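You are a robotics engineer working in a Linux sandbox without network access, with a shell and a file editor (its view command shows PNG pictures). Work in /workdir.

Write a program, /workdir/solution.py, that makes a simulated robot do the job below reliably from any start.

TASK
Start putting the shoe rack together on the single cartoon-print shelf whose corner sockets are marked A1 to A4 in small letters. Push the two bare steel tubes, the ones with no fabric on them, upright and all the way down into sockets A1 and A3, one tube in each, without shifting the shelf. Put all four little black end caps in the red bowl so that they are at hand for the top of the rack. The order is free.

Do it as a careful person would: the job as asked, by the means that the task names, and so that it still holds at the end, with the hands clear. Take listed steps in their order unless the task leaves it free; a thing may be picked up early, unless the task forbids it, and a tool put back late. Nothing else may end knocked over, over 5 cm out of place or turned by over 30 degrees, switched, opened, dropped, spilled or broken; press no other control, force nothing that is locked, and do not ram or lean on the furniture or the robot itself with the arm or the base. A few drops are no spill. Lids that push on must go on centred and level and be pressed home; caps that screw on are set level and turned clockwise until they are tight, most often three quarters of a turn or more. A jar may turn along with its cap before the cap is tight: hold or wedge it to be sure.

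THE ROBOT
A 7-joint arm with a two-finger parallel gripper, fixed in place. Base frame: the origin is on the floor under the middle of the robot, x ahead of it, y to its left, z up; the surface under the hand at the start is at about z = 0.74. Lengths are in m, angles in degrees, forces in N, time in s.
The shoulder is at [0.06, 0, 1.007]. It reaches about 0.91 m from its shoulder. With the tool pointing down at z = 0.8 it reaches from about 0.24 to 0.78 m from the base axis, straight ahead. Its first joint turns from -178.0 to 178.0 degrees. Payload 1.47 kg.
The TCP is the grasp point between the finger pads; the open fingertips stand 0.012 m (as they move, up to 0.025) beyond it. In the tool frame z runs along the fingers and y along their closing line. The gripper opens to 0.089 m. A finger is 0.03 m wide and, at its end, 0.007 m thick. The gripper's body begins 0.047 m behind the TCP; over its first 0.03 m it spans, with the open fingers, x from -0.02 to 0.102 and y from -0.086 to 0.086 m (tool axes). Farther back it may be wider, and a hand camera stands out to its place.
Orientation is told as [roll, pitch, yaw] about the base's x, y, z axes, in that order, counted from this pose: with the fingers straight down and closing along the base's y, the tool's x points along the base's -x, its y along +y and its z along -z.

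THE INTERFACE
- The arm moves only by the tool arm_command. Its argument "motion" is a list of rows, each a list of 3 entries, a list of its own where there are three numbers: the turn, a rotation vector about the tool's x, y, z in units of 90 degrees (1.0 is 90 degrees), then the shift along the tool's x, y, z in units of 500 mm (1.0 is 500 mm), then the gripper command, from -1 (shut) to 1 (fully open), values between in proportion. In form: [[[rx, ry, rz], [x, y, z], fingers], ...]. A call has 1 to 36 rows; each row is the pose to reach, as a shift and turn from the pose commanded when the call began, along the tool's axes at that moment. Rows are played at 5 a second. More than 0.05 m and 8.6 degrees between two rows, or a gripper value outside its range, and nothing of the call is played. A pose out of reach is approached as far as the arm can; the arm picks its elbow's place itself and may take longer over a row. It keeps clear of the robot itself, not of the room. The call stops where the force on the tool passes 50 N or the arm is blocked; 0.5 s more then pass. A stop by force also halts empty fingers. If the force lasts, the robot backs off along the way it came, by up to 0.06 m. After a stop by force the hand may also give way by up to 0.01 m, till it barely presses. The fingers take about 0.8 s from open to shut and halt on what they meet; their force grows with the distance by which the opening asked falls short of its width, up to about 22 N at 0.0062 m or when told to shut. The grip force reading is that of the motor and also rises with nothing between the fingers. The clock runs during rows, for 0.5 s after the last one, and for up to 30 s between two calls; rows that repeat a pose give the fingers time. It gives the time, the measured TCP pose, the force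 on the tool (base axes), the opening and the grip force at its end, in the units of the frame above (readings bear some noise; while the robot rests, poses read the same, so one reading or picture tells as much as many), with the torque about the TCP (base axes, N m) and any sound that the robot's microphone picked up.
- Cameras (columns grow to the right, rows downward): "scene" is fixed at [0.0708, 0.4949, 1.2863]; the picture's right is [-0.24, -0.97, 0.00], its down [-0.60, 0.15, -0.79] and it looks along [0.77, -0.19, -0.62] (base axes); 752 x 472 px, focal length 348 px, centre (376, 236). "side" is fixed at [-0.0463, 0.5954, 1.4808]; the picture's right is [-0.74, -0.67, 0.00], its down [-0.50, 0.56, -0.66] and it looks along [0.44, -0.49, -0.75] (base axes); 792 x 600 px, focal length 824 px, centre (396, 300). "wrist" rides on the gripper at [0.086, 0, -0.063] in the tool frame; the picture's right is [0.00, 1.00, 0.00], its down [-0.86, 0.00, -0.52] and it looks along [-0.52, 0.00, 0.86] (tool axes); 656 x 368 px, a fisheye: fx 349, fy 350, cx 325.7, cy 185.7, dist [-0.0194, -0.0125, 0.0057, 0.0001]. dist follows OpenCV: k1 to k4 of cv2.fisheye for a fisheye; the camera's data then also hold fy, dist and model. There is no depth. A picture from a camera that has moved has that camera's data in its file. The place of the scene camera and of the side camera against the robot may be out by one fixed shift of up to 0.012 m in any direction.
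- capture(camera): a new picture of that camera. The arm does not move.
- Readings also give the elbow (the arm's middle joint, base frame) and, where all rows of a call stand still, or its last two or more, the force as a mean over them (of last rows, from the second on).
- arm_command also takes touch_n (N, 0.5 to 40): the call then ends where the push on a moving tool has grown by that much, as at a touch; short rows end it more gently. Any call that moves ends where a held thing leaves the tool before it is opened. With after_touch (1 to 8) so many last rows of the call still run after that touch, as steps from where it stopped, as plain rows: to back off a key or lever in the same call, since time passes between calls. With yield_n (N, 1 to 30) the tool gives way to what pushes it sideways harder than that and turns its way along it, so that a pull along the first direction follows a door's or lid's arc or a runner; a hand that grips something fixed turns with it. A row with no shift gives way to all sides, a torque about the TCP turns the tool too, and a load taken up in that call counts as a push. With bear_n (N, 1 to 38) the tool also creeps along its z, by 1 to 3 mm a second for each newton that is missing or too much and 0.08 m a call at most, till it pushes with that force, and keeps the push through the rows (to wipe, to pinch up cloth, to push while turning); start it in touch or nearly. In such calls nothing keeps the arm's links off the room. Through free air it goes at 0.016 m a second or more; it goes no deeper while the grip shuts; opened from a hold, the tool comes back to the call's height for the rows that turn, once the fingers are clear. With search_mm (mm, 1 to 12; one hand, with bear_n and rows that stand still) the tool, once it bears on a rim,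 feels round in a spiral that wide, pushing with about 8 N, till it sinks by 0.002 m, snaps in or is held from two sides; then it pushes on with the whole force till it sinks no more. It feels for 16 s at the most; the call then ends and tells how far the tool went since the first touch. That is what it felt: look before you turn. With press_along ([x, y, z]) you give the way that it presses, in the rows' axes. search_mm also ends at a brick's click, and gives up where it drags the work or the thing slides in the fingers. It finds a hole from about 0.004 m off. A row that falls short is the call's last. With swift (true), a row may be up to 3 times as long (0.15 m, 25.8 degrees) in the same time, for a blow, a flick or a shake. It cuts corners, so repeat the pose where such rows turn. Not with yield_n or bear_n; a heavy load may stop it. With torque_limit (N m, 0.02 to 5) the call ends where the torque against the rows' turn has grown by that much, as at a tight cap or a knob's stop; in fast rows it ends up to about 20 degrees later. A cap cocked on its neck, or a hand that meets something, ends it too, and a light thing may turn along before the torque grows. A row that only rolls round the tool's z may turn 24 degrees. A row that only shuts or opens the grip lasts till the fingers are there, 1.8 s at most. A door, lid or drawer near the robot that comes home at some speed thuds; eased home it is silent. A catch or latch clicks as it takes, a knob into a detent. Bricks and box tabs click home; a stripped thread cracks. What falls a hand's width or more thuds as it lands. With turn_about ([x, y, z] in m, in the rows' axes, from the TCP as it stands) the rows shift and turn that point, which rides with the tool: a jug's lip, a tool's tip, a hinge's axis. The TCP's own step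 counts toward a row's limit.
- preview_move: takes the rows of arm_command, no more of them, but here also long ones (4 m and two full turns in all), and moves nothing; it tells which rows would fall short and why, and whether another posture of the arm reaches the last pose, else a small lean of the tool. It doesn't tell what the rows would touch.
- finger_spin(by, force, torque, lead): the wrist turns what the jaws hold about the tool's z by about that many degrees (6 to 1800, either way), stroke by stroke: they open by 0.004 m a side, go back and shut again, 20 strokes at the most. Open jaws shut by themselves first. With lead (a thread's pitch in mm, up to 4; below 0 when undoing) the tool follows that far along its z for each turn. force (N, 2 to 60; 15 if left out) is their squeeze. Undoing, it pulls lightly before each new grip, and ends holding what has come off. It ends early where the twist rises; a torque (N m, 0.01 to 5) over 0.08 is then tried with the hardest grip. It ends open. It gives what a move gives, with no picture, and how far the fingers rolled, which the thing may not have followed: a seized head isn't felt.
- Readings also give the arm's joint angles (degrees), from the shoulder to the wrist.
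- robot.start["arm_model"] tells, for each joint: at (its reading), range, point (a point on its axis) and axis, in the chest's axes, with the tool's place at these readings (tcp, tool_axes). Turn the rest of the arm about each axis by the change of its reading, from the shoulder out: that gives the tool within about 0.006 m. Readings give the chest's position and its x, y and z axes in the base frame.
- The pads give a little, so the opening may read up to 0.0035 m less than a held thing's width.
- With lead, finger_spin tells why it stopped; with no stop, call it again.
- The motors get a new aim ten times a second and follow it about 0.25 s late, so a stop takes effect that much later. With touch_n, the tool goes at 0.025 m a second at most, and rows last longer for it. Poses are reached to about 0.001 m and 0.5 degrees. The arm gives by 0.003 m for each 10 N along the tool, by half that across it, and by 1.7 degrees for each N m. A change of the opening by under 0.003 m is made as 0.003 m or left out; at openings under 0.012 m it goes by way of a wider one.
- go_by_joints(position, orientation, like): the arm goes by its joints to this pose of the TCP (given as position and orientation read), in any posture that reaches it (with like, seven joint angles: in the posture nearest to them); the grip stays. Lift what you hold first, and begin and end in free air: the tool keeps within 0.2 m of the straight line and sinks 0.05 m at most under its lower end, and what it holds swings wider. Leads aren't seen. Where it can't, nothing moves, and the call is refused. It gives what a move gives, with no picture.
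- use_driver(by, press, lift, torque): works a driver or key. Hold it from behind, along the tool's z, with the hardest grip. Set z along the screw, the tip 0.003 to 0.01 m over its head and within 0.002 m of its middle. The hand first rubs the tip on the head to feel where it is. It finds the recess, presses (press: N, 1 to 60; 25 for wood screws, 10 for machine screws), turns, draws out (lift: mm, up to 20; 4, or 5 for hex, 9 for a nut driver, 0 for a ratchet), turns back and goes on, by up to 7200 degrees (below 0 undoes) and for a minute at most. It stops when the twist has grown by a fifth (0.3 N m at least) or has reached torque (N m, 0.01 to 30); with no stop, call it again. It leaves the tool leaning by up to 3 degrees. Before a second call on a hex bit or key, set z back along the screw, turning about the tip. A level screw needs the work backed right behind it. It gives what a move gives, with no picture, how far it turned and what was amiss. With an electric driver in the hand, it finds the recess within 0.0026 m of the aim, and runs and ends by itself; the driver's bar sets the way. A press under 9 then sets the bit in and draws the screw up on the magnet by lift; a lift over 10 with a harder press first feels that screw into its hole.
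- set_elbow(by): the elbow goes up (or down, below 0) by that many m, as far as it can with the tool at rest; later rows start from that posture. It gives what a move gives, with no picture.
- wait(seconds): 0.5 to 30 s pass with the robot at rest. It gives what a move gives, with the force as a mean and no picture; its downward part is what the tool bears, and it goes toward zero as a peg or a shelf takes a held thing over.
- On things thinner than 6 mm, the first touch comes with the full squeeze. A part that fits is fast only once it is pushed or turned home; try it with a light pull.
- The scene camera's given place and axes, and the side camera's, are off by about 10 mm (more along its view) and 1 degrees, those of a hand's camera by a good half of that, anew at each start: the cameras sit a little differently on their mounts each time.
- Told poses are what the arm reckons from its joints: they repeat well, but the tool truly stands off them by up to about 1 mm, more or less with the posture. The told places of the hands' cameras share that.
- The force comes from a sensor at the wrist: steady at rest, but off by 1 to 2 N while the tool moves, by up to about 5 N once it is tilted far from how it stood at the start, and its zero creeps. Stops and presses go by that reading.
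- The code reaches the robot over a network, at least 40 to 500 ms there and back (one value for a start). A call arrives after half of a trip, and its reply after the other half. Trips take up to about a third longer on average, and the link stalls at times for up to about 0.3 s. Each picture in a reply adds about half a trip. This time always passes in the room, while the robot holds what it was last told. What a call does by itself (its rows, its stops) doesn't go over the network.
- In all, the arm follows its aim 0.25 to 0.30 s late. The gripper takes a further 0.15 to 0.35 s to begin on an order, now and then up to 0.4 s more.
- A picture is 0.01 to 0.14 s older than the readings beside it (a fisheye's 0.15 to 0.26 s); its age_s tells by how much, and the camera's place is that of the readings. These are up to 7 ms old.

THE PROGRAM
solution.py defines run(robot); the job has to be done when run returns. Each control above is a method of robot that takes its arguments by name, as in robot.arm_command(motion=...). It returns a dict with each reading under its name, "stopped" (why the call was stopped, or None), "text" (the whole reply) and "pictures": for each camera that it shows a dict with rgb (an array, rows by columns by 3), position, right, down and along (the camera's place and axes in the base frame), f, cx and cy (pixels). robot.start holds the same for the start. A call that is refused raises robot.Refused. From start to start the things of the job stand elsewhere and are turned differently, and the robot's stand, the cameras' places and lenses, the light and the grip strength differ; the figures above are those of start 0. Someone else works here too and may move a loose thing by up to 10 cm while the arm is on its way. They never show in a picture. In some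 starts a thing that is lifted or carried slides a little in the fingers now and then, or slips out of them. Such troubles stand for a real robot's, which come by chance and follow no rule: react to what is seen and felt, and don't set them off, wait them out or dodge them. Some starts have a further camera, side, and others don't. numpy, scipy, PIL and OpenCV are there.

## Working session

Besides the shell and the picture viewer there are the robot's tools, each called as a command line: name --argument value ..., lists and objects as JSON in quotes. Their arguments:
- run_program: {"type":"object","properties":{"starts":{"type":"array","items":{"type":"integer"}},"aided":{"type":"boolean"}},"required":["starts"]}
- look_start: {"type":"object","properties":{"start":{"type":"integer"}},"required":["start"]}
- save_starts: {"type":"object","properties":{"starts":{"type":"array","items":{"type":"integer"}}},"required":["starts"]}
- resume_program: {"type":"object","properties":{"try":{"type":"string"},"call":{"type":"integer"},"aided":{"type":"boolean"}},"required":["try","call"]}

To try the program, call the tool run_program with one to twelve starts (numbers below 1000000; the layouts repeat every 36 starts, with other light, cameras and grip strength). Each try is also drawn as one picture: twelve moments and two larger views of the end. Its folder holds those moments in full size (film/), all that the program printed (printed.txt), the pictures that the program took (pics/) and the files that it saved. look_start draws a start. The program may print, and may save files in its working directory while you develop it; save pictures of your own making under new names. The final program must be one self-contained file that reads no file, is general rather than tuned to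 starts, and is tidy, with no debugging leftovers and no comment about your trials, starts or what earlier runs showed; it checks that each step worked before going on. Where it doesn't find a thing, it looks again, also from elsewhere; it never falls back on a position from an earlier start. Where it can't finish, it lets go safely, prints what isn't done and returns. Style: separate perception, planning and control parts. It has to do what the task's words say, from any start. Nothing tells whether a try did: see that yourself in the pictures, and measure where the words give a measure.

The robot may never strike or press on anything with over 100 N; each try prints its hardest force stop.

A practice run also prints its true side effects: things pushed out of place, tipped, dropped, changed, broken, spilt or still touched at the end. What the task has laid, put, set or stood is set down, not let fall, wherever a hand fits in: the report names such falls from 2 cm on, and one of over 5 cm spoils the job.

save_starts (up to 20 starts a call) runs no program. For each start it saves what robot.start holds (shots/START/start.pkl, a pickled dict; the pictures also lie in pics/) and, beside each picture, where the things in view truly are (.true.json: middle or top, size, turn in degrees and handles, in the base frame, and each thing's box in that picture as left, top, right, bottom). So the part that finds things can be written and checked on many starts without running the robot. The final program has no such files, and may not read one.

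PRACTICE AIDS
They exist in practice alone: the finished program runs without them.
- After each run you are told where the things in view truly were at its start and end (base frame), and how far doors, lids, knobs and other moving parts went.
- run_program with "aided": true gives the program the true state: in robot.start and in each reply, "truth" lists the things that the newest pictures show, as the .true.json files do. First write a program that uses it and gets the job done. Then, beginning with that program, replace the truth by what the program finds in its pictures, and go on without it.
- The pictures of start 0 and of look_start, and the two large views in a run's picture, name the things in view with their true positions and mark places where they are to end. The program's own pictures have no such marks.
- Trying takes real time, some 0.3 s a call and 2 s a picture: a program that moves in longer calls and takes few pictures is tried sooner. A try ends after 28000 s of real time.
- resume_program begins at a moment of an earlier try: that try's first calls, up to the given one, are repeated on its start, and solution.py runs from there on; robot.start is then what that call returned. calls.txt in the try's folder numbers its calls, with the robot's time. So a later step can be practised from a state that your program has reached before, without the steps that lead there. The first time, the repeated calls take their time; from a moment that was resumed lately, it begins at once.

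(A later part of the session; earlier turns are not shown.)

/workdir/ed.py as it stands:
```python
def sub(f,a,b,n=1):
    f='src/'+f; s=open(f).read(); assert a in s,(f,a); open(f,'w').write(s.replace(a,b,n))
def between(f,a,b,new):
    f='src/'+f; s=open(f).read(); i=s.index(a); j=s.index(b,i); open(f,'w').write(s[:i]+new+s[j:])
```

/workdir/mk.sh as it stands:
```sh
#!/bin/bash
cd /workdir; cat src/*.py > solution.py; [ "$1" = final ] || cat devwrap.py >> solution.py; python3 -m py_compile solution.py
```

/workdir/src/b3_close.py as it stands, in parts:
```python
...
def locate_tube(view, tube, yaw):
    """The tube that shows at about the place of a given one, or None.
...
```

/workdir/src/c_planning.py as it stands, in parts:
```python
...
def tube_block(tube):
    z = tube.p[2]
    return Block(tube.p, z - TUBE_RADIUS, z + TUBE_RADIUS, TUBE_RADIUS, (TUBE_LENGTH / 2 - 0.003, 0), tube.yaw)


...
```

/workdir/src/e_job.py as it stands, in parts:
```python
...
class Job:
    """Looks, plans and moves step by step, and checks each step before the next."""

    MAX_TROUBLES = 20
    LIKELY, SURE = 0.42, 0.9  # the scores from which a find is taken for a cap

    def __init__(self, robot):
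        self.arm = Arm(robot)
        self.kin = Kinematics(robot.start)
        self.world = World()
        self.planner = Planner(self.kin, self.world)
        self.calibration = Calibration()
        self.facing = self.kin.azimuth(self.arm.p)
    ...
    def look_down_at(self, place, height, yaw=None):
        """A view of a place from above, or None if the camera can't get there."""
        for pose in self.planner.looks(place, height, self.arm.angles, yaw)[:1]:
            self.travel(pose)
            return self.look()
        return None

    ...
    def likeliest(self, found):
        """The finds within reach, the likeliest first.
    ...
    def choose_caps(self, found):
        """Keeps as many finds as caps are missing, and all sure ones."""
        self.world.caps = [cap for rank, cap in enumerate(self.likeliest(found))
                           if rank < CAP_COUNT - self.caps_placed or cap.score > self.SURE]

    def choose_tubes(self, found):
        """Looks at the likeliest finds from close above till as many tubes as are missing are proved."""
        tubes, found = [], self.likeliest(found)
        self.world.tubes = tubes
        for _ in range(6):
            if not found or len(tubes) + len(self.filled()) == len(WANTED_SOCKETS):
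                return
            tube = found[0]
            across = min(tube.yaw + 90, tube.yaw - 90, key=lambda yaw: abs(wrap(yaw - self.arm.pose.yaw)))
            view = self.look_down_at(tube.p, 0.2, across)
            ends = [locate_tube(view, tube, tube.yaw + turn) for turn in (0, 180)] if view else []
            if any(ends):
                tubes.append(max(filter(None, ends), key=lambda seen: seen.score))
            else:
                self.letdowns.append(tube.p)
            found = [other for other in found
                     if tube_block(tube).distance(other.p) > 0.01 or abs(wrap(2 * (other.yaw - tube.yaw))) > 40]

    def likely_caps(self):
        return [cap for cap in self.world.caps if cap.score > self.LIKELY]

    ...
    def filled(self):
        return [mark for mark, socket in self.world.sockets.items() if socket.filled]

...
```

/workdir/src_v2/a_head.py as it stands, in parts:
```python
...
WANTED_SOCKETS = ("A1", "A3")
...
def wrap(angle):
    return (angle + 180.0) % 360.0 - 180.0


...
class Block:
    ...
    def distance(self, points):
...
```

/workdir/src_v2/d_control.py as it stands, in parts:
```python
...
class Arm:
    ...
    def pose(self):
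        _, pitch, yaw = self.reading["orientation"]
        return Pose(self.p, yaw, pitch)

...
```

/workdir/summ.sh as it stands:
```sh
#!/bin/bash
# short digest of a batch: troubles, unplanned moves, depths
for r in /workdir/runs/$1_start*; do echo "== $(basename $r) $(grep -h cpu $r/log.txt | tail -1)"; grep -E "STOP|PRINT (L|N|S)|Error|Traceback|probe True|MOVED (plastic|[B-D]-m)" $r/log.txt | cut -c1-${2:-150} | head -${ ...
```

run_program --starts '[73,89,36,44,45,49]' --aided true

```text
start 73: the program ran to its end; ended at 136 s after 73 calls; force stops 0; side effects: none; picture: runs/026_start73/film.png
truly, at the start (base frame, m): short steel tube middle [0.375, 0.34, 0.745], turned 55.0 degrees; socket marked A1 top [0.626, 0.392, 0.76], turned 50.0 degrees; short steel tube middle [0.346, 0.174, 0.745], turned 133.0 degrees; socket marked A3 top [0.302, 0.664, 0.76], turned 50.0 degrees; end cap middle [0.261, 0.471, 0.748], turned 133.0 degrees; plastic bowl middle [0.63, 0.195, 0.764], turned -180.0 degrees; end cap middle [0.234, 0.36, 0.748], turned -106.0 degrees; end cap middle [0.315, 0.569, 0.748], turned 113.0 degrees; end cap middle [0.216, 0.488, 0.748], turned -48.0 degrees
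truly, at the end (base frame, m): short steel tube middle [0.375, 0.34, 0.745], turned 55.0 degrees; socket marked A1 top [0.626, 0.392, 0.76], turned 50.0 degrees; short steel tube middle [0.346, 0.174, 0.745], turned 133.0 degrees; socket marked A3 top [0.302, 0.664, 0.76], turned 50.0 degrees; end cap middle [0.261, 0.471, 0.748], turned 133.0 degrees; plastic bowl middle [0.63, 0.195, 0.764], turned -180.0 degrees; end cap middle [0.234, 0.36, 0.748], turned -106.0 degrees; end cap middle [0.315, 0.569, 0.748], turned 113.0 degrees; end cap middle [0.216, 0.488, 0.748], turned -48.0 degrees; side panel tube middle [0.131, 0.806, 0.745], turned -40.0 degrees; side panel tube middle [0.125, 0.837, 0.746], turned -44.0 degrees; side panel tube middle [0.158, 0.862, 0.747], turned -51.0 degrees; side panel tube middle [0.177, 0.879, 0.747], turned -62.0 degrees; side panel tube middle [0.128, 0.87, 0.746], turned -51.0 degrees; side panel middle [0.203, 0.892, 0.741], its own corners [[0.088, 0.85, 0.741], [0.182, 0.772, 0.741], [0.318, 0.934, 0.745], [0.224, 1.012, 0.745]], 100% lying open; side panel middle [0.203, 0.918, 0.743], its own corners [[0.086, 0.884, 0.741], [0.174, 0.799, 0.742], [0.32, 0.951, 0.752], [0.232, 1.036, 0.749]], 100% lying open

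start 89: the program ran to its end; ended at 132 s after 71 calls; force stops 0; side effects: none; picture: runs/026_start89/film.png
truly, at the start (base frame, m): short steel tube middle [0.385, 0.064, 0.745], turned 50.0 degrees; socket marked A1 top [0.67, 0.034, 0.76], turned 5.0 degrees; short steel tube middle [0.396, 0.213, 0.745], turned 23.0 degrees; socket marked A3 top [0.633, 0.456, 0.76], turned 5.0 degrees; end cap middle [0.445, 0.281, 0.748], turned 179.0 degrees; plastic bowl middle [0.469, -0.104, 0.764], turned 157.0 degrees; end cap middle [0.405, 0.301, 0.748], turned 118.0 degrees; end cap middle [0.451, 0.339, 0.748], turned -166.0 degrees; end cap middle [0.356, 0.408, 0.748], turned 109.0 degrees
truly, at the end (base frame, m): short steel tube middle [0.385, 0.064, 0.745], turned 50.0 degrees; socket marked A1 top [0.67, 0.034, 0.76], turned 5.0 degrees; short steel tube middle [0.396, 0.213, 0.745], turned 23.0 degrees; socket marked A3 top [0.633, 0.456, 0.76], turned 5.0 degrees; end cap middle [0.445, 0.281, 0.748], turned 179.0 degrees; plastic bowl middle [0.469, -0.104, 0.764], turned 157.0 degrees; end cap middle [0.405, 0.301, 0.748], turned 118.0 degrees; end cap middle [0.451, 0.339, 0.748], turned -166.0 degrees; end cap middle [0.356, 0.408, 0.748], turned 109.0 degrees; C-marked shoe rack shelf middle [0.934, -0.1, 0.797], turned -82.0 degrees; B-marked shoe rack shelf middle [0.936, -0.115, 0.835], turned -82.0 degrees; D-marked shoe rack shelf middle [0.936, -0.115, 0.759], turned -82.0 degrees; empty fabric panel middle [0.75, -0.408, 0.744], its own corners [[0.645, -0.32, 0.74], [0.616, -0.43, 0.741], [0.855, -0.49, 0.74], [0.884, -0.381, 0.74]], 100% lying open; A-marked shoe rack shelf middle [0.765, 0.255, 0.759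], turned 5.0 degrees

start 36: the program ran to its end; ended at 120 s after 77 calls; force stops 0; side effects: none; picture: runs/026_start36/film.png
truly, at the start (base frame, m): short steel tube middle [0.336, 0.148, 0.745], turned -157.0 degrees; socket marked A1 top [0.57, -0.016, 0.76], turned 5.0 degrees; short steel tube middle [0.373, 0.059, 0.745], turned -5.0 degrees; socket marked A3 top [0.533, 0.406, 0.76], turned 5.0 degrees; end cap middle [0.421, 0.264, 0.748], turned 146.0 degrees; plastic bowl middle [0.362, -0.077, 0.764], turned 125.0 degrees; end cap middle [0.277, 0.295, 0.748], turned 1.0 degrees; end cap middle [0.429, 0.378, 0.748], turned -48.0 degrees; end cap middle [0.333, 0.447, 0.748], turned -48.0 degrees
truly, at the end (base frame, m): short steel tube middle [0.336, 0.148, 0.745], turned -157.0 degrees; socket marked A1 top [0.57, -0.016, 0.76], turned 5.0 degrees; short steel tube middle [0.373, 0.059, 0.745], turned -5.0 degrees; socket marked A3 top [0.533, 0.406, 0.76], turned 5.0 degrees; end cap middle [0.421, 0.264, 0.748], turned 146.0 degrees; plastic bowl middle [0.362, -0.077, 0.764], turned 125.0 degrees; end cap middle [0.277, 0.295, 0.748], turned 1.0 degrees; end cap middle [0.429, 0.378, 0.748], turned -48.0 degrees; end cap middle [0.333, 0.447, 0.748], turned -48.0 degrees; empty fabric panel middle [0.65, -0.458, 0.744], its own corners [[0.545, -0.37, 0.74], [0.516, -0.48, 0.741], [0.755, -0.54, 0.74], [0.784, -0.431, 0.74]], 100% lying open; B-marked shoe rack shelf middle [0.836, -0.165, 0.835], turned -82.0 degrees; C-marked shoe rack shelf middle [0.834, -0.15, 0.797], turned -82.0 degrees; D-marked shoe rack shelf middle [0.836, -0.165, 0.759], turned -82.0 degrees; A-marked shoe rack shelf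 middle [0.665, 0.205, 0.759], turned 5.0 degrees

start 44: the program ran to its end; ended at 122 s after 70 calls; force stops 0; side effects: none; picture: runs/026_start44/film.png
truly, at the start (base frame, m): short steel tube middle [0.482, 0.312, 0.745], turned -160.0 degrees; socket marked A1 top [0.62, 0.084, 0.76], turned 5.0 degrees; short steel tube middle [0.327, 0.217, 0.745], turned 8.0 degrees; socket marked A3 top [0.583, 0.506, 0.76], turned 5.0 degrees; end cap middle [0.407, 0.391, 0.748], turned 147.0 degrees; plastic bowl middle [0.454, -0.048, 0.764], turned 168.0 degrees; end cap middle [0.323, 0.279, 0.748], turned -66.0 degrees; end cap middle [0.415, 0.485, 0.748], turned 176.0 degrees; end cap middle [0.356, 0.462, 0.748], turned -102.0 degrees
truly, at the end (base frame, m): short steel tube middle [0.482, 0.312, 0.745], turned -160.0 degrees; socket marked A1 top [0.62, 0.084, 0.76], turned 5.0 degrees; short steel tube middle [0.327, 0.217, 0.745], turned 8.0 degrees; socket marked A3 top [0.583, 0.506, 0.76], turned 5.0 degrees; end cap middle [0.407, 0.391, 0.748], turned 147.0 degrees; plastic bowl middle [0.454, -0.048, 0.764], turned 168.0 degrees; end cap middle [0.323, 0.279, 0.748], turned -66.0 degrees; end cap middle [0.415, 0.485, 0.748], turned 176.0 degrees; end cap middle [0.356, 0.462, 0.748], turned -102.0 degrees

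start 45: the program ran to its end; ended at 154 s after 84 calls; force stops 0; side effects: none; picture: runs/026_start45/film.png
truly, at the start (base frame, m): short steel tube middle [0.498, 0.292, 0.745], turned -115.0 degrees; socket marked A1 top [0.62, 0.034, 0.76], turned 5.0 degrees; short steel tube middle [0.339, 0.154, 0.745], turned 175.0 degrees; socket marked A3 top [0.583, 0.456, 0.76], turned 5.0 degrees; end cap middle [0.413, 0.337, 0.748], turned 71.0 degrees; plastic bowl middle [0.513, -0.093, 0.764], turned -119.0 degrees; end cap middle [0.306, 0.317, 0.748], turned 179.0 degrees; end cap middle [0.431, 0.418, 0.748], turned -101.0 degrees; end cap middle [0.327, 0.406, 0.748], turned -68.0 degrees
truly, at the end (base frame, m): short steel tube middle [0.498, 0.292, 0.745], turned -115.0 degrees; socket marked A1 top [0.62, 0.034, 0.76], turned 5.0 degrees; short steel tube middle [0.339, 0.154, 0.745], turned 175.0 degrees; socket marked A3 top [0.583, 0.456, 0.76], turned 5.0 degrees; end cap middle [0.413, 0.337, 0.748], turned 71.0 degrees; plastic bowl middle [0.513, -0.093, 0.764], turned -119.0 degrees; end cap middle [0.306, 0.317, 0.748], turned 179.0 degrees; end cap middle [0.431, 0.418, 0.748], turned -101.0 degrees; end cap middle [0.327, 0.406, 0.748], turned -68.0 degrees; side panel tube middle [0.562, 0.677, 0.745], turned -85.0 degrees; side panel tube middle [0.581, 0.703, 0.746], turned -89.0 degrees; side panel tube middle [0.622, 0.697, 0.747], turned -96.0 degrees; side panel tube middle [0.606, 0.724, 0.746], turned -96.0 degrees; side panel tube middle [0.647, 0.696, 0.747], turned -108.0 degrees; side panel middle [0.675, 0.687, 0.741], its own corners [[0.564, 0.738, 0.741], [0.575, 0.617, 0.741], [0.785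, 0.635, 0.745], [0.775, 0.757, 0.745]], 100% lying open; side panel middle [0.693, 0.705, 0.743], its own corners [[0.586, 0.764, 0.741], [0.589, 0.642, 0.742], [0.799, 0.646, 0.752], [0.797, 0.767, 0.749]], 100% lying open

start 49: the program ran to its end; ended at 120 s after 80 calls; force stops 0; side effects: none; picture: runs/026_start49/film.png
truly, at the start (base frame, m): short steel tube middle [0.38, 0.352, 0.745], turned -2.0 degrees; socket marked A1 top [0.67, 0.034, 0.76], turned 5.0 degrees; short steel tube middle [0.445, 0.155, 0.745], turned -159.0 degrees; socket marked A3 top [0.633, 0.456, 0.76], turned 5.0 degrees; end cap middle [0.514, 0.376, 0.748], turned -32.0 degrees; plastic bowl middle [0.509, -0.037, 0.764], turned 109.0 degrees; end cap middle [0.37, 0.314, 0.748], turned 135.0 degrees; end cap middle [0.471, 0.509, 0.748], turned -32.0 degrees; end cap middle [0.425, 0.502, 0.748], turned -94.0 degrees
truly, at the end (base frame, m): short steel tube middle [0.38, 0.352, 0.745], turned -2.0 degrees; socket marked A1 top [0.67, 0.034, 0.76], turned 5.0 degrees; short steel tube middle [0.445, 0.155, 0.745], turned -159.0 degrees; socket marked A3 top [0.633, 0.456, 0.76], turned 5.0 degrees; end cap middle [0.514, 0.376, 0.748], turned -32.0 degrees; plastic bowl middle [0.509, -0.037, 0.764], turned 109.0 degrees; end cap middle [0.37, 0.314, 0.748], turned 135.0 degrees; end cap middle [0.471, 0.509, 0.748], turned -32.0 degrees; end cap middle [0.425, 0.502, 0.748], turned -94.0 degrees; A-marked shoe rack shelf middle [0.765, 0.255, 0.759], turned 5.0 degrees
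```

```bash
cd /workdir; for r in runs/026*; do echo $r; grep -E "CAND|locate_tube|Error|Trouble" $r/log.txt | awk '/CAND/{printf "\n%s",$0; next} {printf " | %s %s", $4, ($4=="None"?"":substr($0,index($0,"err")))}' | cut -c1-170; echo; done
```

```text
runs/026_start36

[85 v10] CAND 0.6603 [339.3 145.4 745. ] 24.0000 | 0.4748 err [-0.7  0.2] | 0.4741 err [0.7 0.8]
[89 v11] CAND 0.6393 [375.3  53.4 745. ] 174.0000 | 0.3470 err [0.6 0.8] | 0.3979 err [-1.7 -0.2]
[96 v12] CAND 0.3844 [501.3 167.4 745. ] 96.0000 | None  | None 
[99 v13] CAND 0.3694 [503.3  25.4 745. ] 84.0000 | None  | None 
[104 v14] CAND 0.3473 [499.3 353.4 745. ] 84.0000 | None  | None 
[116 v15] CAND 0.3342 [ 501.3 -282.6  745. ] 84.0000 | None  | None 
[119 v16] CAND 0.3291 [ 501.3 -134.6  745. ] 96.0000 | None  | None 

runs/026_start44

[82 v9] CAND 0.7648 [476.7 312.4 745. ] 21.0000 | 0.4016 err [-3.1  1.2] | 0.4040 err [-2.3  1.6]
[87 v10] CAND 0.6670 [328.7 216.4 745. ] 9.0000 | 0.3450 err [-2.5  0.8] | 0.4361 err [-2.2 -0.5]
[96 v11] CAND 0.4230 [544.7 266.4 745. ] 99.0000 | None  | 0.2297 err [ 67.7 -66.3]
[100 v12] CAND 0.3980 [546.7 380.4 745. ] 96.0000 | None  | None 
[107 v13] CAND 0.3862 [548.7 134.4 745. ] 84.0000 | None  | None 
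[114 v14] CAND 0.3663 [544.7 552.4 745. ] 96.0000 | None  | None 
[121 v15] CAND 0.3512 [258.7 278.4 745. ] 99.0000 | None  | None 

runs/026_start45

[103 v11] CAND 0.6814 [493.3 294.2 745. ] 66.0000 | 0.5155 err [-4.6 -2.9] | 0.5453 err [-2.7 -3.6]
[108 v12] CAND 0.5559 [347.3 154.2 745. ] 0.0000 | 0.2606 err [-14.8  -0.7] | 0.3109 err [-2.2 -1.6]
[114 v13] CAND 0.4233 [519.3 -37.8 745. ] 0.0000 | None  | None 
[126 v14] CAND 0.4129 [255.3 530.2 745. ] 90.0000 | None  | None 
[135 v15] CAND 0.3933 [553.3 114.2 745. ] 84.0000 | None  | None 
[139 v16] CAND 0.3810 [547.3 292.2 745. ] 99.0000 | None  | None 
[154 v17] CAND 0.3810 [549.3 626.2 745. ] 174.0000 | None  | None 

runs/026_start49

[78 v10] CAND 0.7075 [381.9 350.8 745. ] 177.0000 | 0.3191 err [-1.1 -0.4] | 0.3738 err [-1.3 -1.7]
[84 v11] CAND 0.6744 [443.9 152.8 745. ] 21.0000 | 0.4063 err [-1.5 -0.1] | 0.4826 err [-0.5 -0.5]
[90 v12] CAND 0.4154 [599.9 222.8 745. ] 96.0000 | None  | None 
[94 v13] CAND 0.4027 [599.9  84.8 745. ] 84.0000 | None  | None 
[102 v14] CAND 0.3926 [ 597.9 -255.2  745. ] 96.0000 | None  | None 
[114 v15] CAND 0.3920 [599.9 386.8 745. ] 84.0000 | None  | None 
[120 v16] CAND 0.3545 [311.9 286.8 745. ] 84.0000 | None  | 0.1902 err [-74.9 -86.2]

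runs/026_start73

[95 v10] CAND 0.6255 [375.9 341.7 745. ] 54.0000 | 0.4962 err [-0.1  0.3] | 0.4638 err [0.2 1.9]
[101 v11] CAND 0.5622 [351.9 179.7 745. ] 135.0000 | 0.4123 err [2.3 1.5] | 0.2632 err [ 17.9 -15.3]
[108 v12] CAND 0.4323 [447.9 471.7 745. ] 141.0000 | None  | None 
[112 v13] CAND 0.4233 [533.9 385.7 745. ] 129.0000 | None  | None 
[126 v14] CAND 0.3956 [155.9 755.7 745. ] 36.0000 | None  | None 
[131 v15] CAND 0.3660 [303.9 633.7 745. ] 96.0000 | None  | None 
[136 v16] CAND 0.3628 [245.9 671.7 745. ] 141.0000 | None  | None 

runs/026_start89

[90 v9] CAND 0.6394 [393.4  69.5 745. ] 51.0000 | 0.5210 err [-0.6 -1.3] | 0.5257 err [ 0.1 -2.6]
[96 v10] CAND 0.6345 [401.4 217.5 745. ] 21.0000 | 0.3652 err [0.5 0.4] | 0.4078 err [ 1.  -0.3]
[103 v11] CAND 0.4293 [603.4 397.5 745. ] 84.0000 | None  | 0.2274 err [239.4 170. ]
[110 v12] CAND 0.4219 [605.4 109.5 745. ] 84.0000 | None  | None 
[117 v13] CAND 0.4129 [603.4 507.5 745. ] 96.0000 | None  | None 
[123 v14] CAND 0.3931 [605.4 221.5 745. ] 96.0000 | None  | None 
[131 v15] CAND 0.3714 [621.4 -58.5 745. ] 108.0000 | None  | None 
```

```bash
cd /workdir; python3 - <<'E'
from ed import *
between('e_job.py','    def choose_tubes(self','    def likely_caps','''    def choose_tubes(self, found):
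        """Looks at the likeliest finds from close above, and keeps the best as far as tubes are missing."""
        missing, tubes, found = len(WANTED_SOCKETS) - len(self.filled()), [], self.likeliest(found)
        for _ in range(6):
            if not found or sum(tube.score > self.SURE_TUBE for tube in tubes) == missing:
                break
            tube = found[0]
            across = min(tube.yaw + 90, tube.yaw - 90, key=lambda yaw: abs(wrap(yaw - self.arm.pose.yaw)))
            view = self.look_down_at(tube.p, 0.2, across)
            ends = [locate_tube(view, tube, tube.yaw + turn) for turn in (0, 180)] if view else []
            if any(ends):
                tubes.append(max(filter(None, ends), key=lambda seen: seen.score))
            else:
                self.letdowns.append(tube.p)
            found = [other for other in found
                     if tube_block(tube).distance(other.p) > 0.01 or abs(wrap(2 * (other.yaw - tube.yaw))) > 40]
        self.world.tubes = sorted(tubes, key=lambda tube: -tube.score)[:missing]

''')
sub('e_job.py','''    LIKELY, SURE = 0.42, 0.9  # the scores from which a find is taken for a cap''','''    LIKELY_CAP, SURE_CAP, SURE_TUBE = 0.42, 0.9, 0.29  # scores of finds''')
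sub('e_job.py','self.SURE]','self.SURE_CAP]')
sub('e_job.py','self.LIKELY]','self.LIKELY_CAP]')
E
./mk.sh; sed -n '12,60p' runs/025_start53/log.txt | grep -v -E "likeliest|locate_tube|camera_off" | cut -c1-170; sed -n '94,102p;158,162p;222,227p' runs/025_start53/calls.txt | cut -c1-260; grep -h "held thing left" runs/0[12]*/log.txt | grep STOP | cut -c1-170
```

```text
[101 v14] locate_cap [ 1. -1.  0.] err [-0.4 -0.5]
[103 v15] locate_cap [0. 0. 0.] err [-0.4 -0.5]
[108 v15] touch 1.5000 True from 0.7858 to 0.7645 F [-0.3, 0.2, 0.2] w 0.0341
[120 v16] locate_bowl [ 0.  -1.5  0. ] err [-0.9  0.5]
[120 v16] caps_in_bowl 0 
[125 v16] touch 1.5000 True from 0.7977 to 0.7731 F [0.0, 0.1, 0.1] w 0.0104
[126 v17] locate_bowl [ 1.5 -1.5  0. ] err [ 0.6 -1. ]
[128 v17] MOVED end cap [ 483. -117.  752.] call 87 arm_command [ 481.6 -117.8  837.7]
[138 v18] locate_cap [ 1. -1.  0.] err [-0.4 -0.5]
[142 v19] locate_cap [ 0. -1.  0.] err [-0.4 -1.5]
[146 v19] touch 1.5000 True from 0.7858 to 0.7645 F [-0.1, -0.1, 0.0] w 0.0341
[149 v19] STOP call 101 arm_command stopped in row 5: the held thing left the tool; the commande [404.3 298.9 810.4] [0.1, -0.1, -0.3] 0.0000 
[150 v19] PRINT Looking again, as the move was stopped: stopped in row 5: the held thing left the tool; the commanded pose is now the measured one.
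[201 v28] locate_bowl [-1.5 -3.   0. ] err [-1.2  1.2]
[201 v28] caps_in_bowl 1 [ 16.1 -12.6]
[234 v31] locate_cap [ 2. -2.  0.] err [-1.7 -0.8]
[237 v32] locate_cap [0. 1. 0.] err [-1.7  0.2]
[241 v32] touch 1.5000 True from 0.7857 to 0.7643 F [0.6, 0.1, -0.2] w 0.0343
[244 v32] MOVED end cap [412. 309. 746.] call 162 arm_command [403.3 300.2 835.1]
[244 v32] STOP call 162 arm_command stopped in row 7: the held thing left the tool; the commande [403.3 300.2 835.1] [0.1, 0.0, -0.3] 0.0000 
[245 v32] PRINT Looking again, as the move was stopped: stopped in row 7: the held thing left the tool; the commanded pose is now the measured one.
[299 v41] locate_bowl [-3.  -1.5  0. ] err [-1.2  0.6]
[299 v41] caps_in_bowl 1 [ 16.1 -11.9]
[332 v44] locate_cap [ 1. -3.  0.] err [1.8 0.1]
[336 v45] locate_cap [ 0. -1.  0.] err [ 1.8 -0.9]
[340 v45] touch 1.5000 True from 0.7860 to 0.7643 F [0.0, -0.1, 0.2] w 0.0343
[342 v45] MOVED end cap [396. 285. 752.] call 226 arm_command [414.2 308.6 822.5]
[342 v45] STOP call 226 arm_command stopped in row 6: the held thing left the tool; the commande [414.2 308.6 822.5] [0.1, 0.1, -0.4] 0.0000 
[344 v45] PRINT Looking again, as the move was stopped: stopped in row 6: the held thing left the tool; the commanded pose is now the measured one.
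[344 v45] MOVED end cap [382. 281. 748.] call 227 arm_command [413.9 308.4 822.9]
94 140.7 s arm_command
95 141.8 s wait
96 141.9 s capture
97 142.8 s arm_command
98 146.1 s arm_command
99 147.1 s arm_command
100 148.9 s arm_command
101 150.3 s arm_command
102 152.3 s arm_command
158 237.7 s arm_command
159 240.9 s arm_command
160 241.9 s arm_command
161 243.5 s arm_command
162 245.4 s arm_command
222 336.8 s arm_command
223 339.9 s arm_command
224 340.9 s arm_command
225 342.5 s arm_command
226 344.2 s arm_command
227 346.0 s arm_command
[204 v21] STOP call 121 go_by_joints the held thing left the tool; the commanded pose is now the  [402.9  52.2 835.3] [0.5, -0.3, 0.2] 0.0000 
[143 v15] STOP call 86 go_by_joints the held thing left the tool; the commanded pose is now the  [408.7 256.  834. ] [0.1, -0.1, 0.4] 0.0000 
[202 v22] STOP call 136 go_by_joints the held thing left the tool; the commanded pose is now the  [416.1 287.7 833.5] [0.0, 0.5, 0.4] 0.0000 
[113 v14] STOP call 80 arm_command stopped in row 5: the held thing left the tool; the commande [499.3 379.  812.3] [-0.2, -0.3, -0.3] 0.0000 
[117 v14] STOP call 71 go_by_joints the held thing left the tool; the commanded pose is now the  [550.7 228.4 833.2] [0.1, 0.4, -0.4] 0.0000 
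[149 v19] STOP call 101 arm_command stopped in row 5: the held thing left the tool; the commande [404.3 298.9 810.4] [0.1, -0.1, -0.3] 0.0000 
[244 v32] STOP call 162 arm_command stopped in row 7: the held thing left the tool; the commande [403.3 300.2 835.1] [0.1, 0.0, -0.3] 0.0000 
[342 v45] STOP call 226 arm_command stopped in row 6: the held thing left the tool; the commande [414.2 308.6 822.5] [0.1, 0.1, -0.4] 0.0000 
```

run_program --starts '[36,39,40,42,43,45,47,49]' --aided true

```text
start 36: the program ran to its end; ended at 411 s after 271 calls; force stops 0; side effects: none; picture: runs/027_start36/film.png
truly, at the start (base frame, m): short steel tube middle [0.336, 0.148, 0.745], turned -157.0 degrees; socket marked A1 top [0.57, -0.016, 0.76], turned 5.0 degrees; short steel tube middle [0.373, 0.059, 0.745], turned -5.0 degrees; socket marked A3 top [0.533, 0.406, 0.76], turned 5.0 degrees; end cap middle [0.421, 0.264, 0.748], turned 146.0 degrees; plastic bowl middle [0.362, -0.077, 0.764], turned 125.0 degrees; end cap middle [0.277, 0.295, 0.748], turned 1.0 degrees; end cap middle [0.429, 0.378, 0.748], turned -48.0 degrees; end cap middle [0.333, 0.447, 0.748], turned -48.0 degrees
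truly, at the end (base frame, m): short steel tube middle [0.57, -0.016, 0.842], turned -2.0 degrees; socket marked A1 top [0.569, -0.016, 0.76], turned 5.0 degrees; short steel tube middle [0.531, 0.406, 0.842], turned -109.0 degrees; socket marked A3 top [0.531, 0.406, 0.76], turned 5.0 degrees; end cap middle [0.378, -0.089, 0.752], turned 76.0 degrees; plastic bowl middle [0.362, -0.077, 0.764], turned 125.0 degrees; end cap middle [0.348, -0.062, 0.752], turned -69.0 degrees; end cap middle [0.349, -0.09, 0.752], turned -97.0 degrees; end cap middle [0.377, -0.061, 0.752], turned -117.0 degrees
Done: the tubes stand in A1 and A3 and the caps are in the bowl.

start 39: the program ran to its end; ended at 786 s after 409 calls; force stops 0; side effects: none; picture: runs/027_start39/film.png
truly, at the start (base frame, m): short steel tube middle [0.35, 0.382, 0.745], turned 90.0 degrees; socket marked A1 top [0.57, 0.034, 0.76], turned 5.0 degrees; short steel tube middle [0.278, 0.307, 0.745], turned 81.0 degrees; socket marked A3 top [0.533, 0.456, 0.76], turned 5.0 degrees; end cap middle [0.443, 0.379, 0.748], turned -128.0 degrees; plastic bowl middle [0.423, -0.015, 0.764], turned 79.0 degrees; end cap middle [0.319, 0.38, 0.748], turned 128.0 degrees; end cap middle [0.45, 0.522, 0.748], turned 46.0 degrees; end cap middle [0.317, 0.491, 0.748], turned -104.0 degrees
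truly, at the end (base frame, m): short steel tube middle [0.57, 0.034, 0.842], turned 2.0 degrees; socket marked A1 top [0.569, 0.034, 0.76], turned 5.0 degrees; short steel tube middle [0.533, 0.455, 0.842], turned 5.0 degrees; socket marked A3 top [0.533, 0.455, 0.76], turned 5.0 degrees; end cap middle [0.435, -0.006, 0.75], turned 69.0 degrees; plastic bowl middle [0.423, -0.015, 0.764], turned 79.0 degrees; end cap middle [0.409, -0.031, 0.752], turned 38.0 degrees; end cap middle [0.411, -0.004, 0.752], turned -4.0 degrees; end cap middle [0.438, -0.03, 0.752], turned -174.0 degrees; B-marked shoe rack shelf middle [0.836, -0.115, 0.835], turned -82.0 degrees; C-marked shoe rack shelf middle [0.834, -0.1, 0.797], turned -82.0 degrees; A-marked shoe rack shelf middle [0.665, 0.254, 0.759], turned 5.0 degrees; D-marked shoe rack shelf middle [0.836, -0.115, 0.759], turned -82.0 degrees; empty fabric panel middle [0.65, -0.408, 0.744], its own corners [[0.545, -0.32, 0.74], [0.516, -0.43, 0.741], [0.755, -0.49, 0.74], [0.784, -0.381, 0.74]], 100% lying open
Looking again, as the move was stopped: the held thing left the tool; 
Looking again, as the cap has moved.
Done: the tubes stand in A1 and A3 and the caps are in the bowl.

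start 40: the program ran to its end; ended at 488 s after 284 calls; force stops 0; side effects: none; picture: runs/027_start40/film.png
truly, at the start (base frame, m): short steel tube middle [0.327, 0.421, 0.745], turned 88.0 degrees; socket marked A1 top [0.62, 0.084, 0.76], turned 5.0 degrees; short steel tube middle [0.29, 0.396, 0.745], turned -85.0 degrees; socket marked A3 top [0.583, 0.506, 0.76], turned 5.0 degrees; end cap middle [0.469, 0.371, 0.748], turned -124.0 degrees; plastic bowl middle [0.425, 0.145, 0.764], turned -175.0 degrees; end cap middle [0.407, 0.361, 0.748], turned -102.0 degrees; end cap middle [0.545, 0.524, 0.748], turned -175.0 degrees; end cap middle [0.394, 0.476, 0.748], turned 36.0 degrees
truly, at the end (base frame, m): short steel tube middle [0.619, 0.084, 0.842], turned 21.0 degrees; socket marked A1 top [0.619, 0.084, 0.76], turned 5.0 degrees; short steel tube middle [0.581, 0.506, 0.842], turned -122.0 degrees; socket marked A3 top [0.581, 0.505, 0.76], turned 5.0 degrees; end cap middle [0.442, 0.131, 0.752], turned -145.0 degrees; plastic bowl middle [0.425, 0.145, 0.764], turned -175.0 degrees; end cap middle [0.414, 0.162, 0.752], turned -142.0 degrees; end cap middle [0.438, 0.16, 0.752], turned -165.0 degrees; end cap middle [0.413, 0.133, 0.752], turned -4.0 degrees; A-marked shoe rack shelf middle [0.713, 0.305, 0.759], turned 5.0 degrees
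Done: the tubes stand in A1 and A3 and the caps are in the bowl.

start 42: the program ran to its end; ended at 455 s after 295 calls; force stops 0; side effects: none; picture: runs/027_start42/film.png
truly, at the start (base frame, m): short steel tube middle [0.521, 0.453, 0.745], turned -77.0 degrees; socket marked A1 top [0.62, 0.084, 0.76], turned 5.0 degrees; short steel tube middle [0.378, 0.314, 0.745], turned 76.0 degrees; socket marked A3 top [0.583, 0.506, 0.76], turned 5.0 degrees; end cap middle [0.466, 0.413, 0.748], turned -101.0 degrees; plastic bowl middle [0.417, 0.085, 0.764], turned -26.0 degrees; end cap middle [0.32, 0.389, 0.748], turned 31.0 degrees; end cap middle [0.465, 0.564, 0.748], turned 112.0 degrees; end cap middle [0.335, 0.537, 0.748], turned -126.0 degrees
truly, at the end (base frame, m): short steel tube middle [0.619, 0.088, 0.842], turned 17.0 degrees; socket marked A1 top [0.619, 0.088, 0.76], turned 5.0 degrees; short steel tube middle [0.583, 0.51, 0.842], turned 67.0 degrees; socket marked A3 top [0.582, 0.509, 0.76], turned 5.0 degrees; end cap middle [0.429, 0.072, 0.752], turned -133.0 degrees; plastic bowl middle [0.417, 0.085, 0.764], turned -26.0 degrees; end cap middle [0.399, 0.098, 0.752], turned -9.0 degrees; end cap middle [0.428, 0.097, 0.752], turned 72.0 degrees; end cap middle [0.401, 0.07, 0.752], turned -175.0 degrees; A-marked shoe rack shelf middle [0.714, 0.308, 0.759], turned 5.0 degrees
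Done: the tubes stand in A1 and A3 and the caps are in the bowl.

start 43: the program ran to its end; ended at 452 s after 278 calls; force stops 0; side effects: none; picture: runs/027_start43/film.png
truly, at the start (base frame, m): short steel tube middle [0.561, 0.38, 0.745], turned -92.0 degrees; socket marked A1 top [0.67, 0.034, 0.76], turned 5.0 degrees; short steel tube middle [0.416, 0.191, 0.745], turned 103.0 degrees; socket marked A3 top [0.633, 0.456, 0.76], turned 5.0 degrees; end cap middle [0.463, 0.383, 0.748], turned -42.0 degrees; plastic bowl middle [0.524, 0.027, 0.764], turned 3.0 degrees; end cap middle [0.424, 0.303, 0.748], turned -168.0 degrees; end cap middle [0.446, 0.475, 0.748], turned 31.0 degrees; end cap middle [0.384, 0.448, 0.748], turned -173.0 degrees
truly, at the end (base frame, m): short steel tube middle [0.669, 0.035, 0.842], turned -169.0 degrees; socket marked A1 top [0.669, 0.035, 0.76], turned 5.0 degrees; short steel tube middle [0.633, 0.456, 0.842], turned 32.0 degrees; socket marked A3 top [0.632, 0.456, 0.76], turned 5.0 degrees; end cap middle [0.537, 0.012, 0.752], turned -81.0 degrees; plastic bowl middle [0.524, 0.027, 0.764], turned 3.0 degrees; end cap middle [0.508, 0.037, 0.752], turned 122.0 degrees; end cap middle [0.537, 0.042, 0.752], turned -19.0 degrees; end cap middle [0.508, 0.012, 0.752], turned 137.0 degrees; A-marked shoe rack shelf middle [0.764, 0.255, 0.759], turned 5.0 degrees; B-marked shoe rack shelf middle [0.936, -0.115, 0.835], turned -82.0 degrees; C-marked shoe rack shelf middle [0.934, -0.1, 0.797], turned -82.0 degrees; D-marked shoe rack shelf middle [0.936, -0.115, 0.759], turned -82.0 degrees
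Done: the tubes stand in A1 and A3 and the caps are in the bowl.

start 45: the program ran to its end; ended at 614 s after 342 calls; force stops 0; side effects: none; picture: runs/027_start45/film.png
truly, at the start (base frame, m): short steel tube middle [0.498, 0.292, 0.745], turned -115.0 degrees; socket marked A1 top [0.62, 0.034, 0.76], turned 5.0 degrees; short steel tube middle [0.339, 0.154, 0.745], turned 175.0 degrees; socket marked A3 top [0.583, 0.456, 0.76], turned 5.0 degrees; end cap middle [0.413, 0.337, 0.748], turned 71.0 degrees; plastic bowl middle [0.513, -0.093, 0.764], turned -119.0 degrees; end cap middle [0.306, 0.317, 0.748], turned 179.0 degrees; end cap middle [0.431, 0.418, 0.748], turned -101.0 degrees; end cap middle [0.327, 0.406, 0.748], turned -68.0 degrees
truly, at the end (base frame, m): short steel tube middle [0.62, 0.038, 0.842], turned -162.0 degrees; socket marked A1 top [0.619, 0.037, 0.76], turned 5.0 degrees; short steel tube middle [0.583, 0.459, 0.842], turned -59.0 degrees; socket marked A3 top [0.583, 0.459, 0.76], turned 5.0 degrees; end cap middle [0.496, -0.08, 0.752], turned 81.0 degrees; plastic bowl middle [0.513, -0.093, 0.764], turned -119.0 degrees; end cap middle [0.528, -0.108, 0.752], turned 88.0 degrees; end cap middle [0.525, -0.08, 0.752], turned -162.0 degrees; end cap middle [0.5, -0.109, 0.752], turned -138.0 degrees; B-marked shoe rack shelf middle [0.886, -0.115, 0.835], turned -82.0 degrees; C-marked shoe rack shelf middle [0.884, -0.1, 0.797], turned -82.0 degrees; D-marked shoe rack shelf middle [0.886, -0.115, 0.759], turned -82.0 degrees; A-marked shoe rack shelf middle [0.715, 0.258, 0.759], turned 5.0 degrees; empty fabric panel middle [0.7, -0.408, 0.744], its own corners [[0.595, -0.32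, 0.74], [0.566, -0.43, 0.741], [0.805, -0.49, 0.74], [0.834, -0.381, 0.74]], 100% lying open
Looking again, as the cap has moved.
Done: the tubes stand in A1 and A3 and the caps are in the bowl.

start 47: the program ran to its end; ended at 433 s after 296 calls; force stops 0; side effects: none; picture: runs/027_start47/film.png
truly, at the start (base frame, m): short steel tube middle [0.394, 0.269, 0.745], turned -171.0 degrees; socket marked A1 top [0.62, 0.084, 0.76], turned 5.0 degrees; short steel tube middle [0.289, 0.314, 0.745], turned -94.0 degrees; socket marked A3 top [0.583, 0.506, 0.76], turned 5.0 degrees; end cap middle [0.409, 0.367, 0.748], turned 27.0 degrees; plastic bowl middle [0.442, 0.048, 0.764], turned 92.0 degrees; end cap middle [0.355, 0.383, 0.748], turned 127.0 degrees; end cap middle [0.398, 0.435, 0.748], turned -62.0 degrees; end cap middle [0.3, 0.538, 0.748], turned -122.0 degrees
truly, at the end (base frame, m): short steel tube middle [0.623, 0.084, 0.842], turned -176.0 degrees; socket marked A1 top [0.622, 0.084, 0.76], turned 5.0 degrees; short steel tube middle [0.584, 0.506, 0.842], turned -170.0 degrees; socket marked A3 top [0.584, 0.506, 0.76], turned 5.0 degrees; end cap middle [0.423, 0.063, 0.752], turned 26.0 degrees; plastic bowl middle [0.442, 0.048, 0.764], turned 92.0 degrees; end cap middle [0.453, 0.033, 0.752], turned 87.0 degrees; end cap middle [0.423, 0.033, 0.752], turned -111.0 degrees; end cap middle [0.451, 0.061, 0.752], turned 178.0 degrees; A-marked shoe rack shelf middle [0.716, 0.305, 0.759], turned 5.0 degrees
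Done: the tubes stand in A1 and A3 and the caps are in the bowl.

start 49: the program ran to its end; ended at 495 s after 339 calls; force stops 0; side effects: none; picture: runs/027_start49/film.png
truly, at the start (base frame, m): short steel tube middle [0.38, 0.352, 0.745], turned -2.0 degrees; socket marked A1 top [0.67, 0.034, 0.76], turned 5.0 degrees; short steel tube middle [0.445, 0.155, 0.745], turned -159.0 degrees; socket marked A3 top [0.633, 0.456, 0.76], turned 5.0 degrees; end cap middle [0.514, 0.376, 0.748], turned -32.0 degrees; plastic bowl middle [0.509, -0.037, 0.764], turned 109.0 degrees; end cap middle [0.37, 0.314, 0.748], turned 135.0 degrees; end cap middle [0.471, 0.509, 0.748], turned -32.0 degrees; end cap middle [0.425, 0.502, 0.748], turned -94.0 degrees
truly, at the end (base frame, m): short steel tube middle [0.669, 0.035, 0.842], turned -170.0 degrees; socket marked A1 top [0.669, 0.035, 0.76], turned 5.0 degrees; short steel tube middle [0.635, 0.457, 0.842], turned 43.0 degrees; socket marked A3 top [0.634, 0.457, 0.76], turned 5.0 degrees; end cap middle [0.495, -0.053, 0.752], turned -82.0 degrees; plastic bowl middle [0.509, -0.037, 0.764], turned 110.0 degrees; end cap middle [0.522, -0.052, 0.752], turned 125.0 degrees; end cap middle [0.523, -0.024, 0.752], turned -112.0 degrees; end cap middle [0.494, -0.024, 0.752], turned -161.0 degrees; B-marked shoe rack shelf middle [0.936, -0.115, 0.835], turned -82.0 degrees; C-marked shoe rack shelf middle [0.934, -0.1, 0.797], turned -82.0 degrees; empty fabric panel middle [0.75, -0.408, 0.744], its own corners [[0.645, -0.32, 0.74], [0.616, -0.43, 0.741], [0.855, -0.49, 0.74], [0.884, -0.381, 0.74]], 100% lying open; D-marked shoe rack shelf middle [0.936, -0.115, 0.759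], turned -82.0 degrees; A-marked shoe rack shelf middle [0.765, 0.255, 0.759], turned 5.0 degrees
Looking again, as the cap has moved.
Done: the tubes stand in A1 and A3 and the caps are in the bowl.
```

```bash
cd /workdir; ./summ.sh 027
```

```text
== 027_start36 [411 v44] cpu 36.5473
-0.0003 -0.0007 -0.0009 -0.0007 
== 027_start39 [785 v73] cpu 70.2966
[128 v12] STOP call 66 go_by_joints the held thing left the tool; the commanded pose is now the  [463.9 219.8 834.8] [0.3, -0.2, 0.1] 0.0000 
[130 v12] PRINT Looking again, as the move was stopped: the held thing left the tool; the commanded pose is now the measured one.
[326 v31] PRINT Looking again, as the cap has moved.
-0.0005 -0.0009 -0.0007 -0.0011 
== 027_start40 [487 v47] cpu 37.8145
-0.0011 -0.0012 -0.0021 -0.0020 
== 027_start42 [455 v46] cpu 40.3739
-0.0011 -0.0011 -0.0017 -0.0017 
== 027_start43 [452 v43] cpu 32.2425
-0.0012 -0.0014 -0.0025 -0.0023 
== 027_start45 [614 v57] cpu 57.6740
[166 v18] PRINT Looking again, as the cap has moved.
-0.0018 -0.0018 -0.0009 -0.0011 
== 027_start47 [433 v47] cpu 41.1723
-0.0012 -0.0016 -0.0006 -0.0010 
== 027_start49 [494 v56] cpu 54.6590
[173 v21] PRINT Looking again, as the cap has moved.
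-0.0002 -0.0007 0.0002 -0.0018 
```

```bash
cd /workdir; for s in 42 45; do grep -E "locate_socket|point_at|probe|push|touch (2.0|1[0-9]|[3-9])|MOVED (A-|short)|top " runs/027_start$s/log.txt | cut -c1-150; echo; done; grep -h -B4 -A1 "the cap has moved" runs/027*/log.txt | cut -c1-140
```

```text
[58 v9] locate_socket 0.8769 [-9. -6.  0.] err [1.3 1.3]
[63 v10] locate_socket 0.9099 [12.9 -4.2  0. ] err [1.2 1. ]
[300 v32] locate_socket 0.8594 [-2.4  1.8  0. ] err [-1.1  3.1]
[317 v36] point_at_level [53.1 -0.2 83.6] -46.6053 c [-6.8 -0.  26.9] true c [-6.6 -0.3 27.3] tilt 90 foot 0.778
[321 v37] locate_socket 0.7334 [-0.3 -0.3  0. ] err [-1.4  2.8]
[326 v37] touch 2.0000 False from 0.8772 to 0.8694 F [0.0, -0.8, -0.2] w 0.0101
[326 v37] probe False 0.0047
[328 v37] touch 12.0000 False from 0.8694 to 0.8596 F [-0.7, -2.0, 5.2] w 0.0101
[328 v37] push 0.0143 5.2000
[328 v37] MOVED A-marked  [715. 307. 759.] call 217 arm_command [599.4  98.9 855.7]
[330 v37] touch 6.8000 True from 0.8596 to 0.8557 F [-0.2, -1.0, -0.2] w 0.0101
[330 v37] push 0.0182 -0.2000
[330 v37] MOVED short ste [620.  87. 843.] call 218 arm_command [598.1  99.4 855.8]
[348 v37] touch 2.0000 True from 0.9639 to 0.9489 F [-0.4, -0.6, 0.8] w 0.0000
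[348 v37] top before -0.0011 0
[352 v37] touch 18.0000 True from 0.9489 to 0.9489 F [-0.5, -0.7, 1.5] w 0.0000
[352 v37] top after -0.0011
[390 v40] locate_socket 0.9097 [-2.7  3.3  0. ] err [-2.5  2.3]
[406 v44] point_at_level [54.2  1.8 83.1] -47.2810 c [-6.4  0.2 27.2] true c [-6.6  0.  27.9] tilt 90 foot 0.778
[410 v45] locate_socket 0.8691 [-0.6  0.3  0. ] err [-3.1  2.6]
[419 v45] touch 2.0000 False from 0.8771 to 0.8701 F [0.2, -0.6, -0.1] w 0.0101
[419 v45] probe False 0.0041
[421 v45] touch 12.0000 False from 0.8701 to 0.8604 F [0.1, -0.9, 5.0] w 0.0101
[421 v45] push 0.0136 5.0000
[423 v45] touch 7.0000 True from 0.8604 to 0.8557 F [0.7, -0.9, 0.8] w 0.0101
[423 v45] push 0.0183 0.8000
[423 v45] MOVED short ste [582. 508. 842.] call 280 arm_command [556.9 508.5 855.5]
[442 v45] touch 2.0000 True from 0.9650 to 0.9488 F [0.2, -0.9, 0.7] w 0.0000
[442 v45] top before -0.0017 -10
[447 v45] touch 18.0000 True from 0.9488 to 0.9488 F [-0.2, -0.7, 1.8] w 0.0000
[447 v45] top after -0.0017
[447 v45] MOVED short ste [583. 510. 842.] call 290 arm_command [582.2 506.7 955.3]

[61 v8] locate_socket 0.8511 [ -0.6 -12.    0. ] err [0.9 0.8]
[68 v9] locate_socket 0.8748 [  6.6 -12.3   0. ] err [0.8 0.2]
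[446 v43] locate_socket 0.8659 [-3.   0.6  0. ] err [-2.2  0.8]
[465 v47] point_at_level [52.5  0.9 82.7] -46.7379 c [-7.5  0.1 26.2] true c [-7.4 -0.1 26.7] tilt 90 foot 0.778
[470 v48] locate_socket 0.8236 [-0.6  0.   0. ] err [-2.8  0.8]
[476 v48] touch 2.0000 False from 0.8758 to 0.8674 F [-0.1, 0.6, 0.2] w 0.0101
[476 v48] probe False 0.0056
[478 v48] touch 12.0000 False from 0.8674 to 0.8589 F [0.2, 0.7, 4.0] w 0.0101
[478 v48] push 0.0139 4.0000
[481 v48] touch 8.0000 True from 0.8589 to 0.8544 F [-0.6, 0.9, 0.2] w 0.0101
[481 v48] push 0.0181 0.2000
[481 v48] MOVED short ste [583. 457. 842.] call 271 arm_command [558.4 457.1 854.4]
[502 v48] touch 2.0000 True from 0.9646 to 0.9487 F [-0.3, 0.1, 1.2] w 0.0000
[502 v48] top before -0.0018 -10
[507 v48] touch 18.0000 True from 0.9487 to 0.9487 F [-0.1, -0.4, 2.4] w 0.0000
[507 v48] top after -0.0018
[547 v51] locate_socket 0.8337 [-2.4  2.1  0. ] err [-0.5  1.9]
[567 v55] point_at_level [53.5 -0.7 83.7] -46.7110 c [-6.5 -0.1 27.2] true c [-6.3  0.3 27.6] tilt 90 foot 0.778
[572 v56] locate_socket 0.6612 [-0.3  0.   0. ] err [-0.8  1.9]
[576 v56] touch 2.0000 False from 0.8779 to 0.8694 F [-0.7, -0.1, -1.2] w 0.0101
[576 v56] probe False 0.0050
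[578 v56] touch 12.0000 False from 0.8694 to 0.8599 F [-0.5, -0.6, 3.7] w 0.0101
[578 v56] push 0.0143 3.7000
[578 v56] MOVED A-marked  [715. 257. 759.] call 325 arm_command [601.6  52.6 856.1]
[581 v56] touch 8.3000 True from 0.8599 to 0.8561 F [-0.7, -1.2, -0.5] w 0.0101
[581 v56] push 0.0181 -0.5000
[581 v56] MOVED short ste [619.  38. 842.] call 326 arm_command [600.3  53.8 856.1]
[581 v56] MOVED short ste [583. 459. 842.] call 326 arm_command [600.3  53.8 856.1]
[601 v56] touch 2.0000 True from 0.9644 to 0.9491 F [0.4, -0.6, 0.7] w 0.0000
[601 v56] top before -0.0009 0
[605 v56] touch 18.0000 True from 0.9491 to 0.9489 F [-0.3, -0.4, 1.9] w 0.0000
[605 v56] top after -0.0011

[308 v29] MOVED end cap [411. -31. 752.] call 155 arm_command [410.8 -29.8 838.1]
[321 v30] locate_cap [0. 7. 0.] err [-0.5  2.3]
[321 v30] MOVED end cap [291. 586. 748.] call 162 arm_command [316.2 493.3 795.1]
[326 v31] locate_cap None
[326 v31] PRINT Looking again, as the cap has moved.
[378 v37] camera_offset [ 7.1  0.9 -2.6]
--
[162 v17] locate_cap [-3. -7.  0.] err [-2.3 -3.4]
[162 v17] MOVED end cap [315. 312. 749.] call 91 arm_command [303.8 313.  794.7]
[164 v17] MOVED end cap [369. 280. 748.] call 92 wait [304. 313. 795.]
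[166 v18] locate_cap None
[166 v18] PRINT Looking again, as the cap has moved.
[215 v25] camera_offset [ 2.6 -1.3 -7.2]
--
[160 v19] MOVED end cap [494. -52. 752.] call 107 arm_command [493.9 -50.1 838.5]
[169 v20] locate_cap [1. 1. 0.] err [-0.3  1.1]
[169 v20] MOVED end cap [454. 576. 748.] call 114 arm_command [424.3 503.2 794.9]
[173 v21] locate_cap None
[173 v21] PRINT Looking again, as the cap has moved.
[208 v28] camera_offset [-4.6 -0.3  2.2]
```

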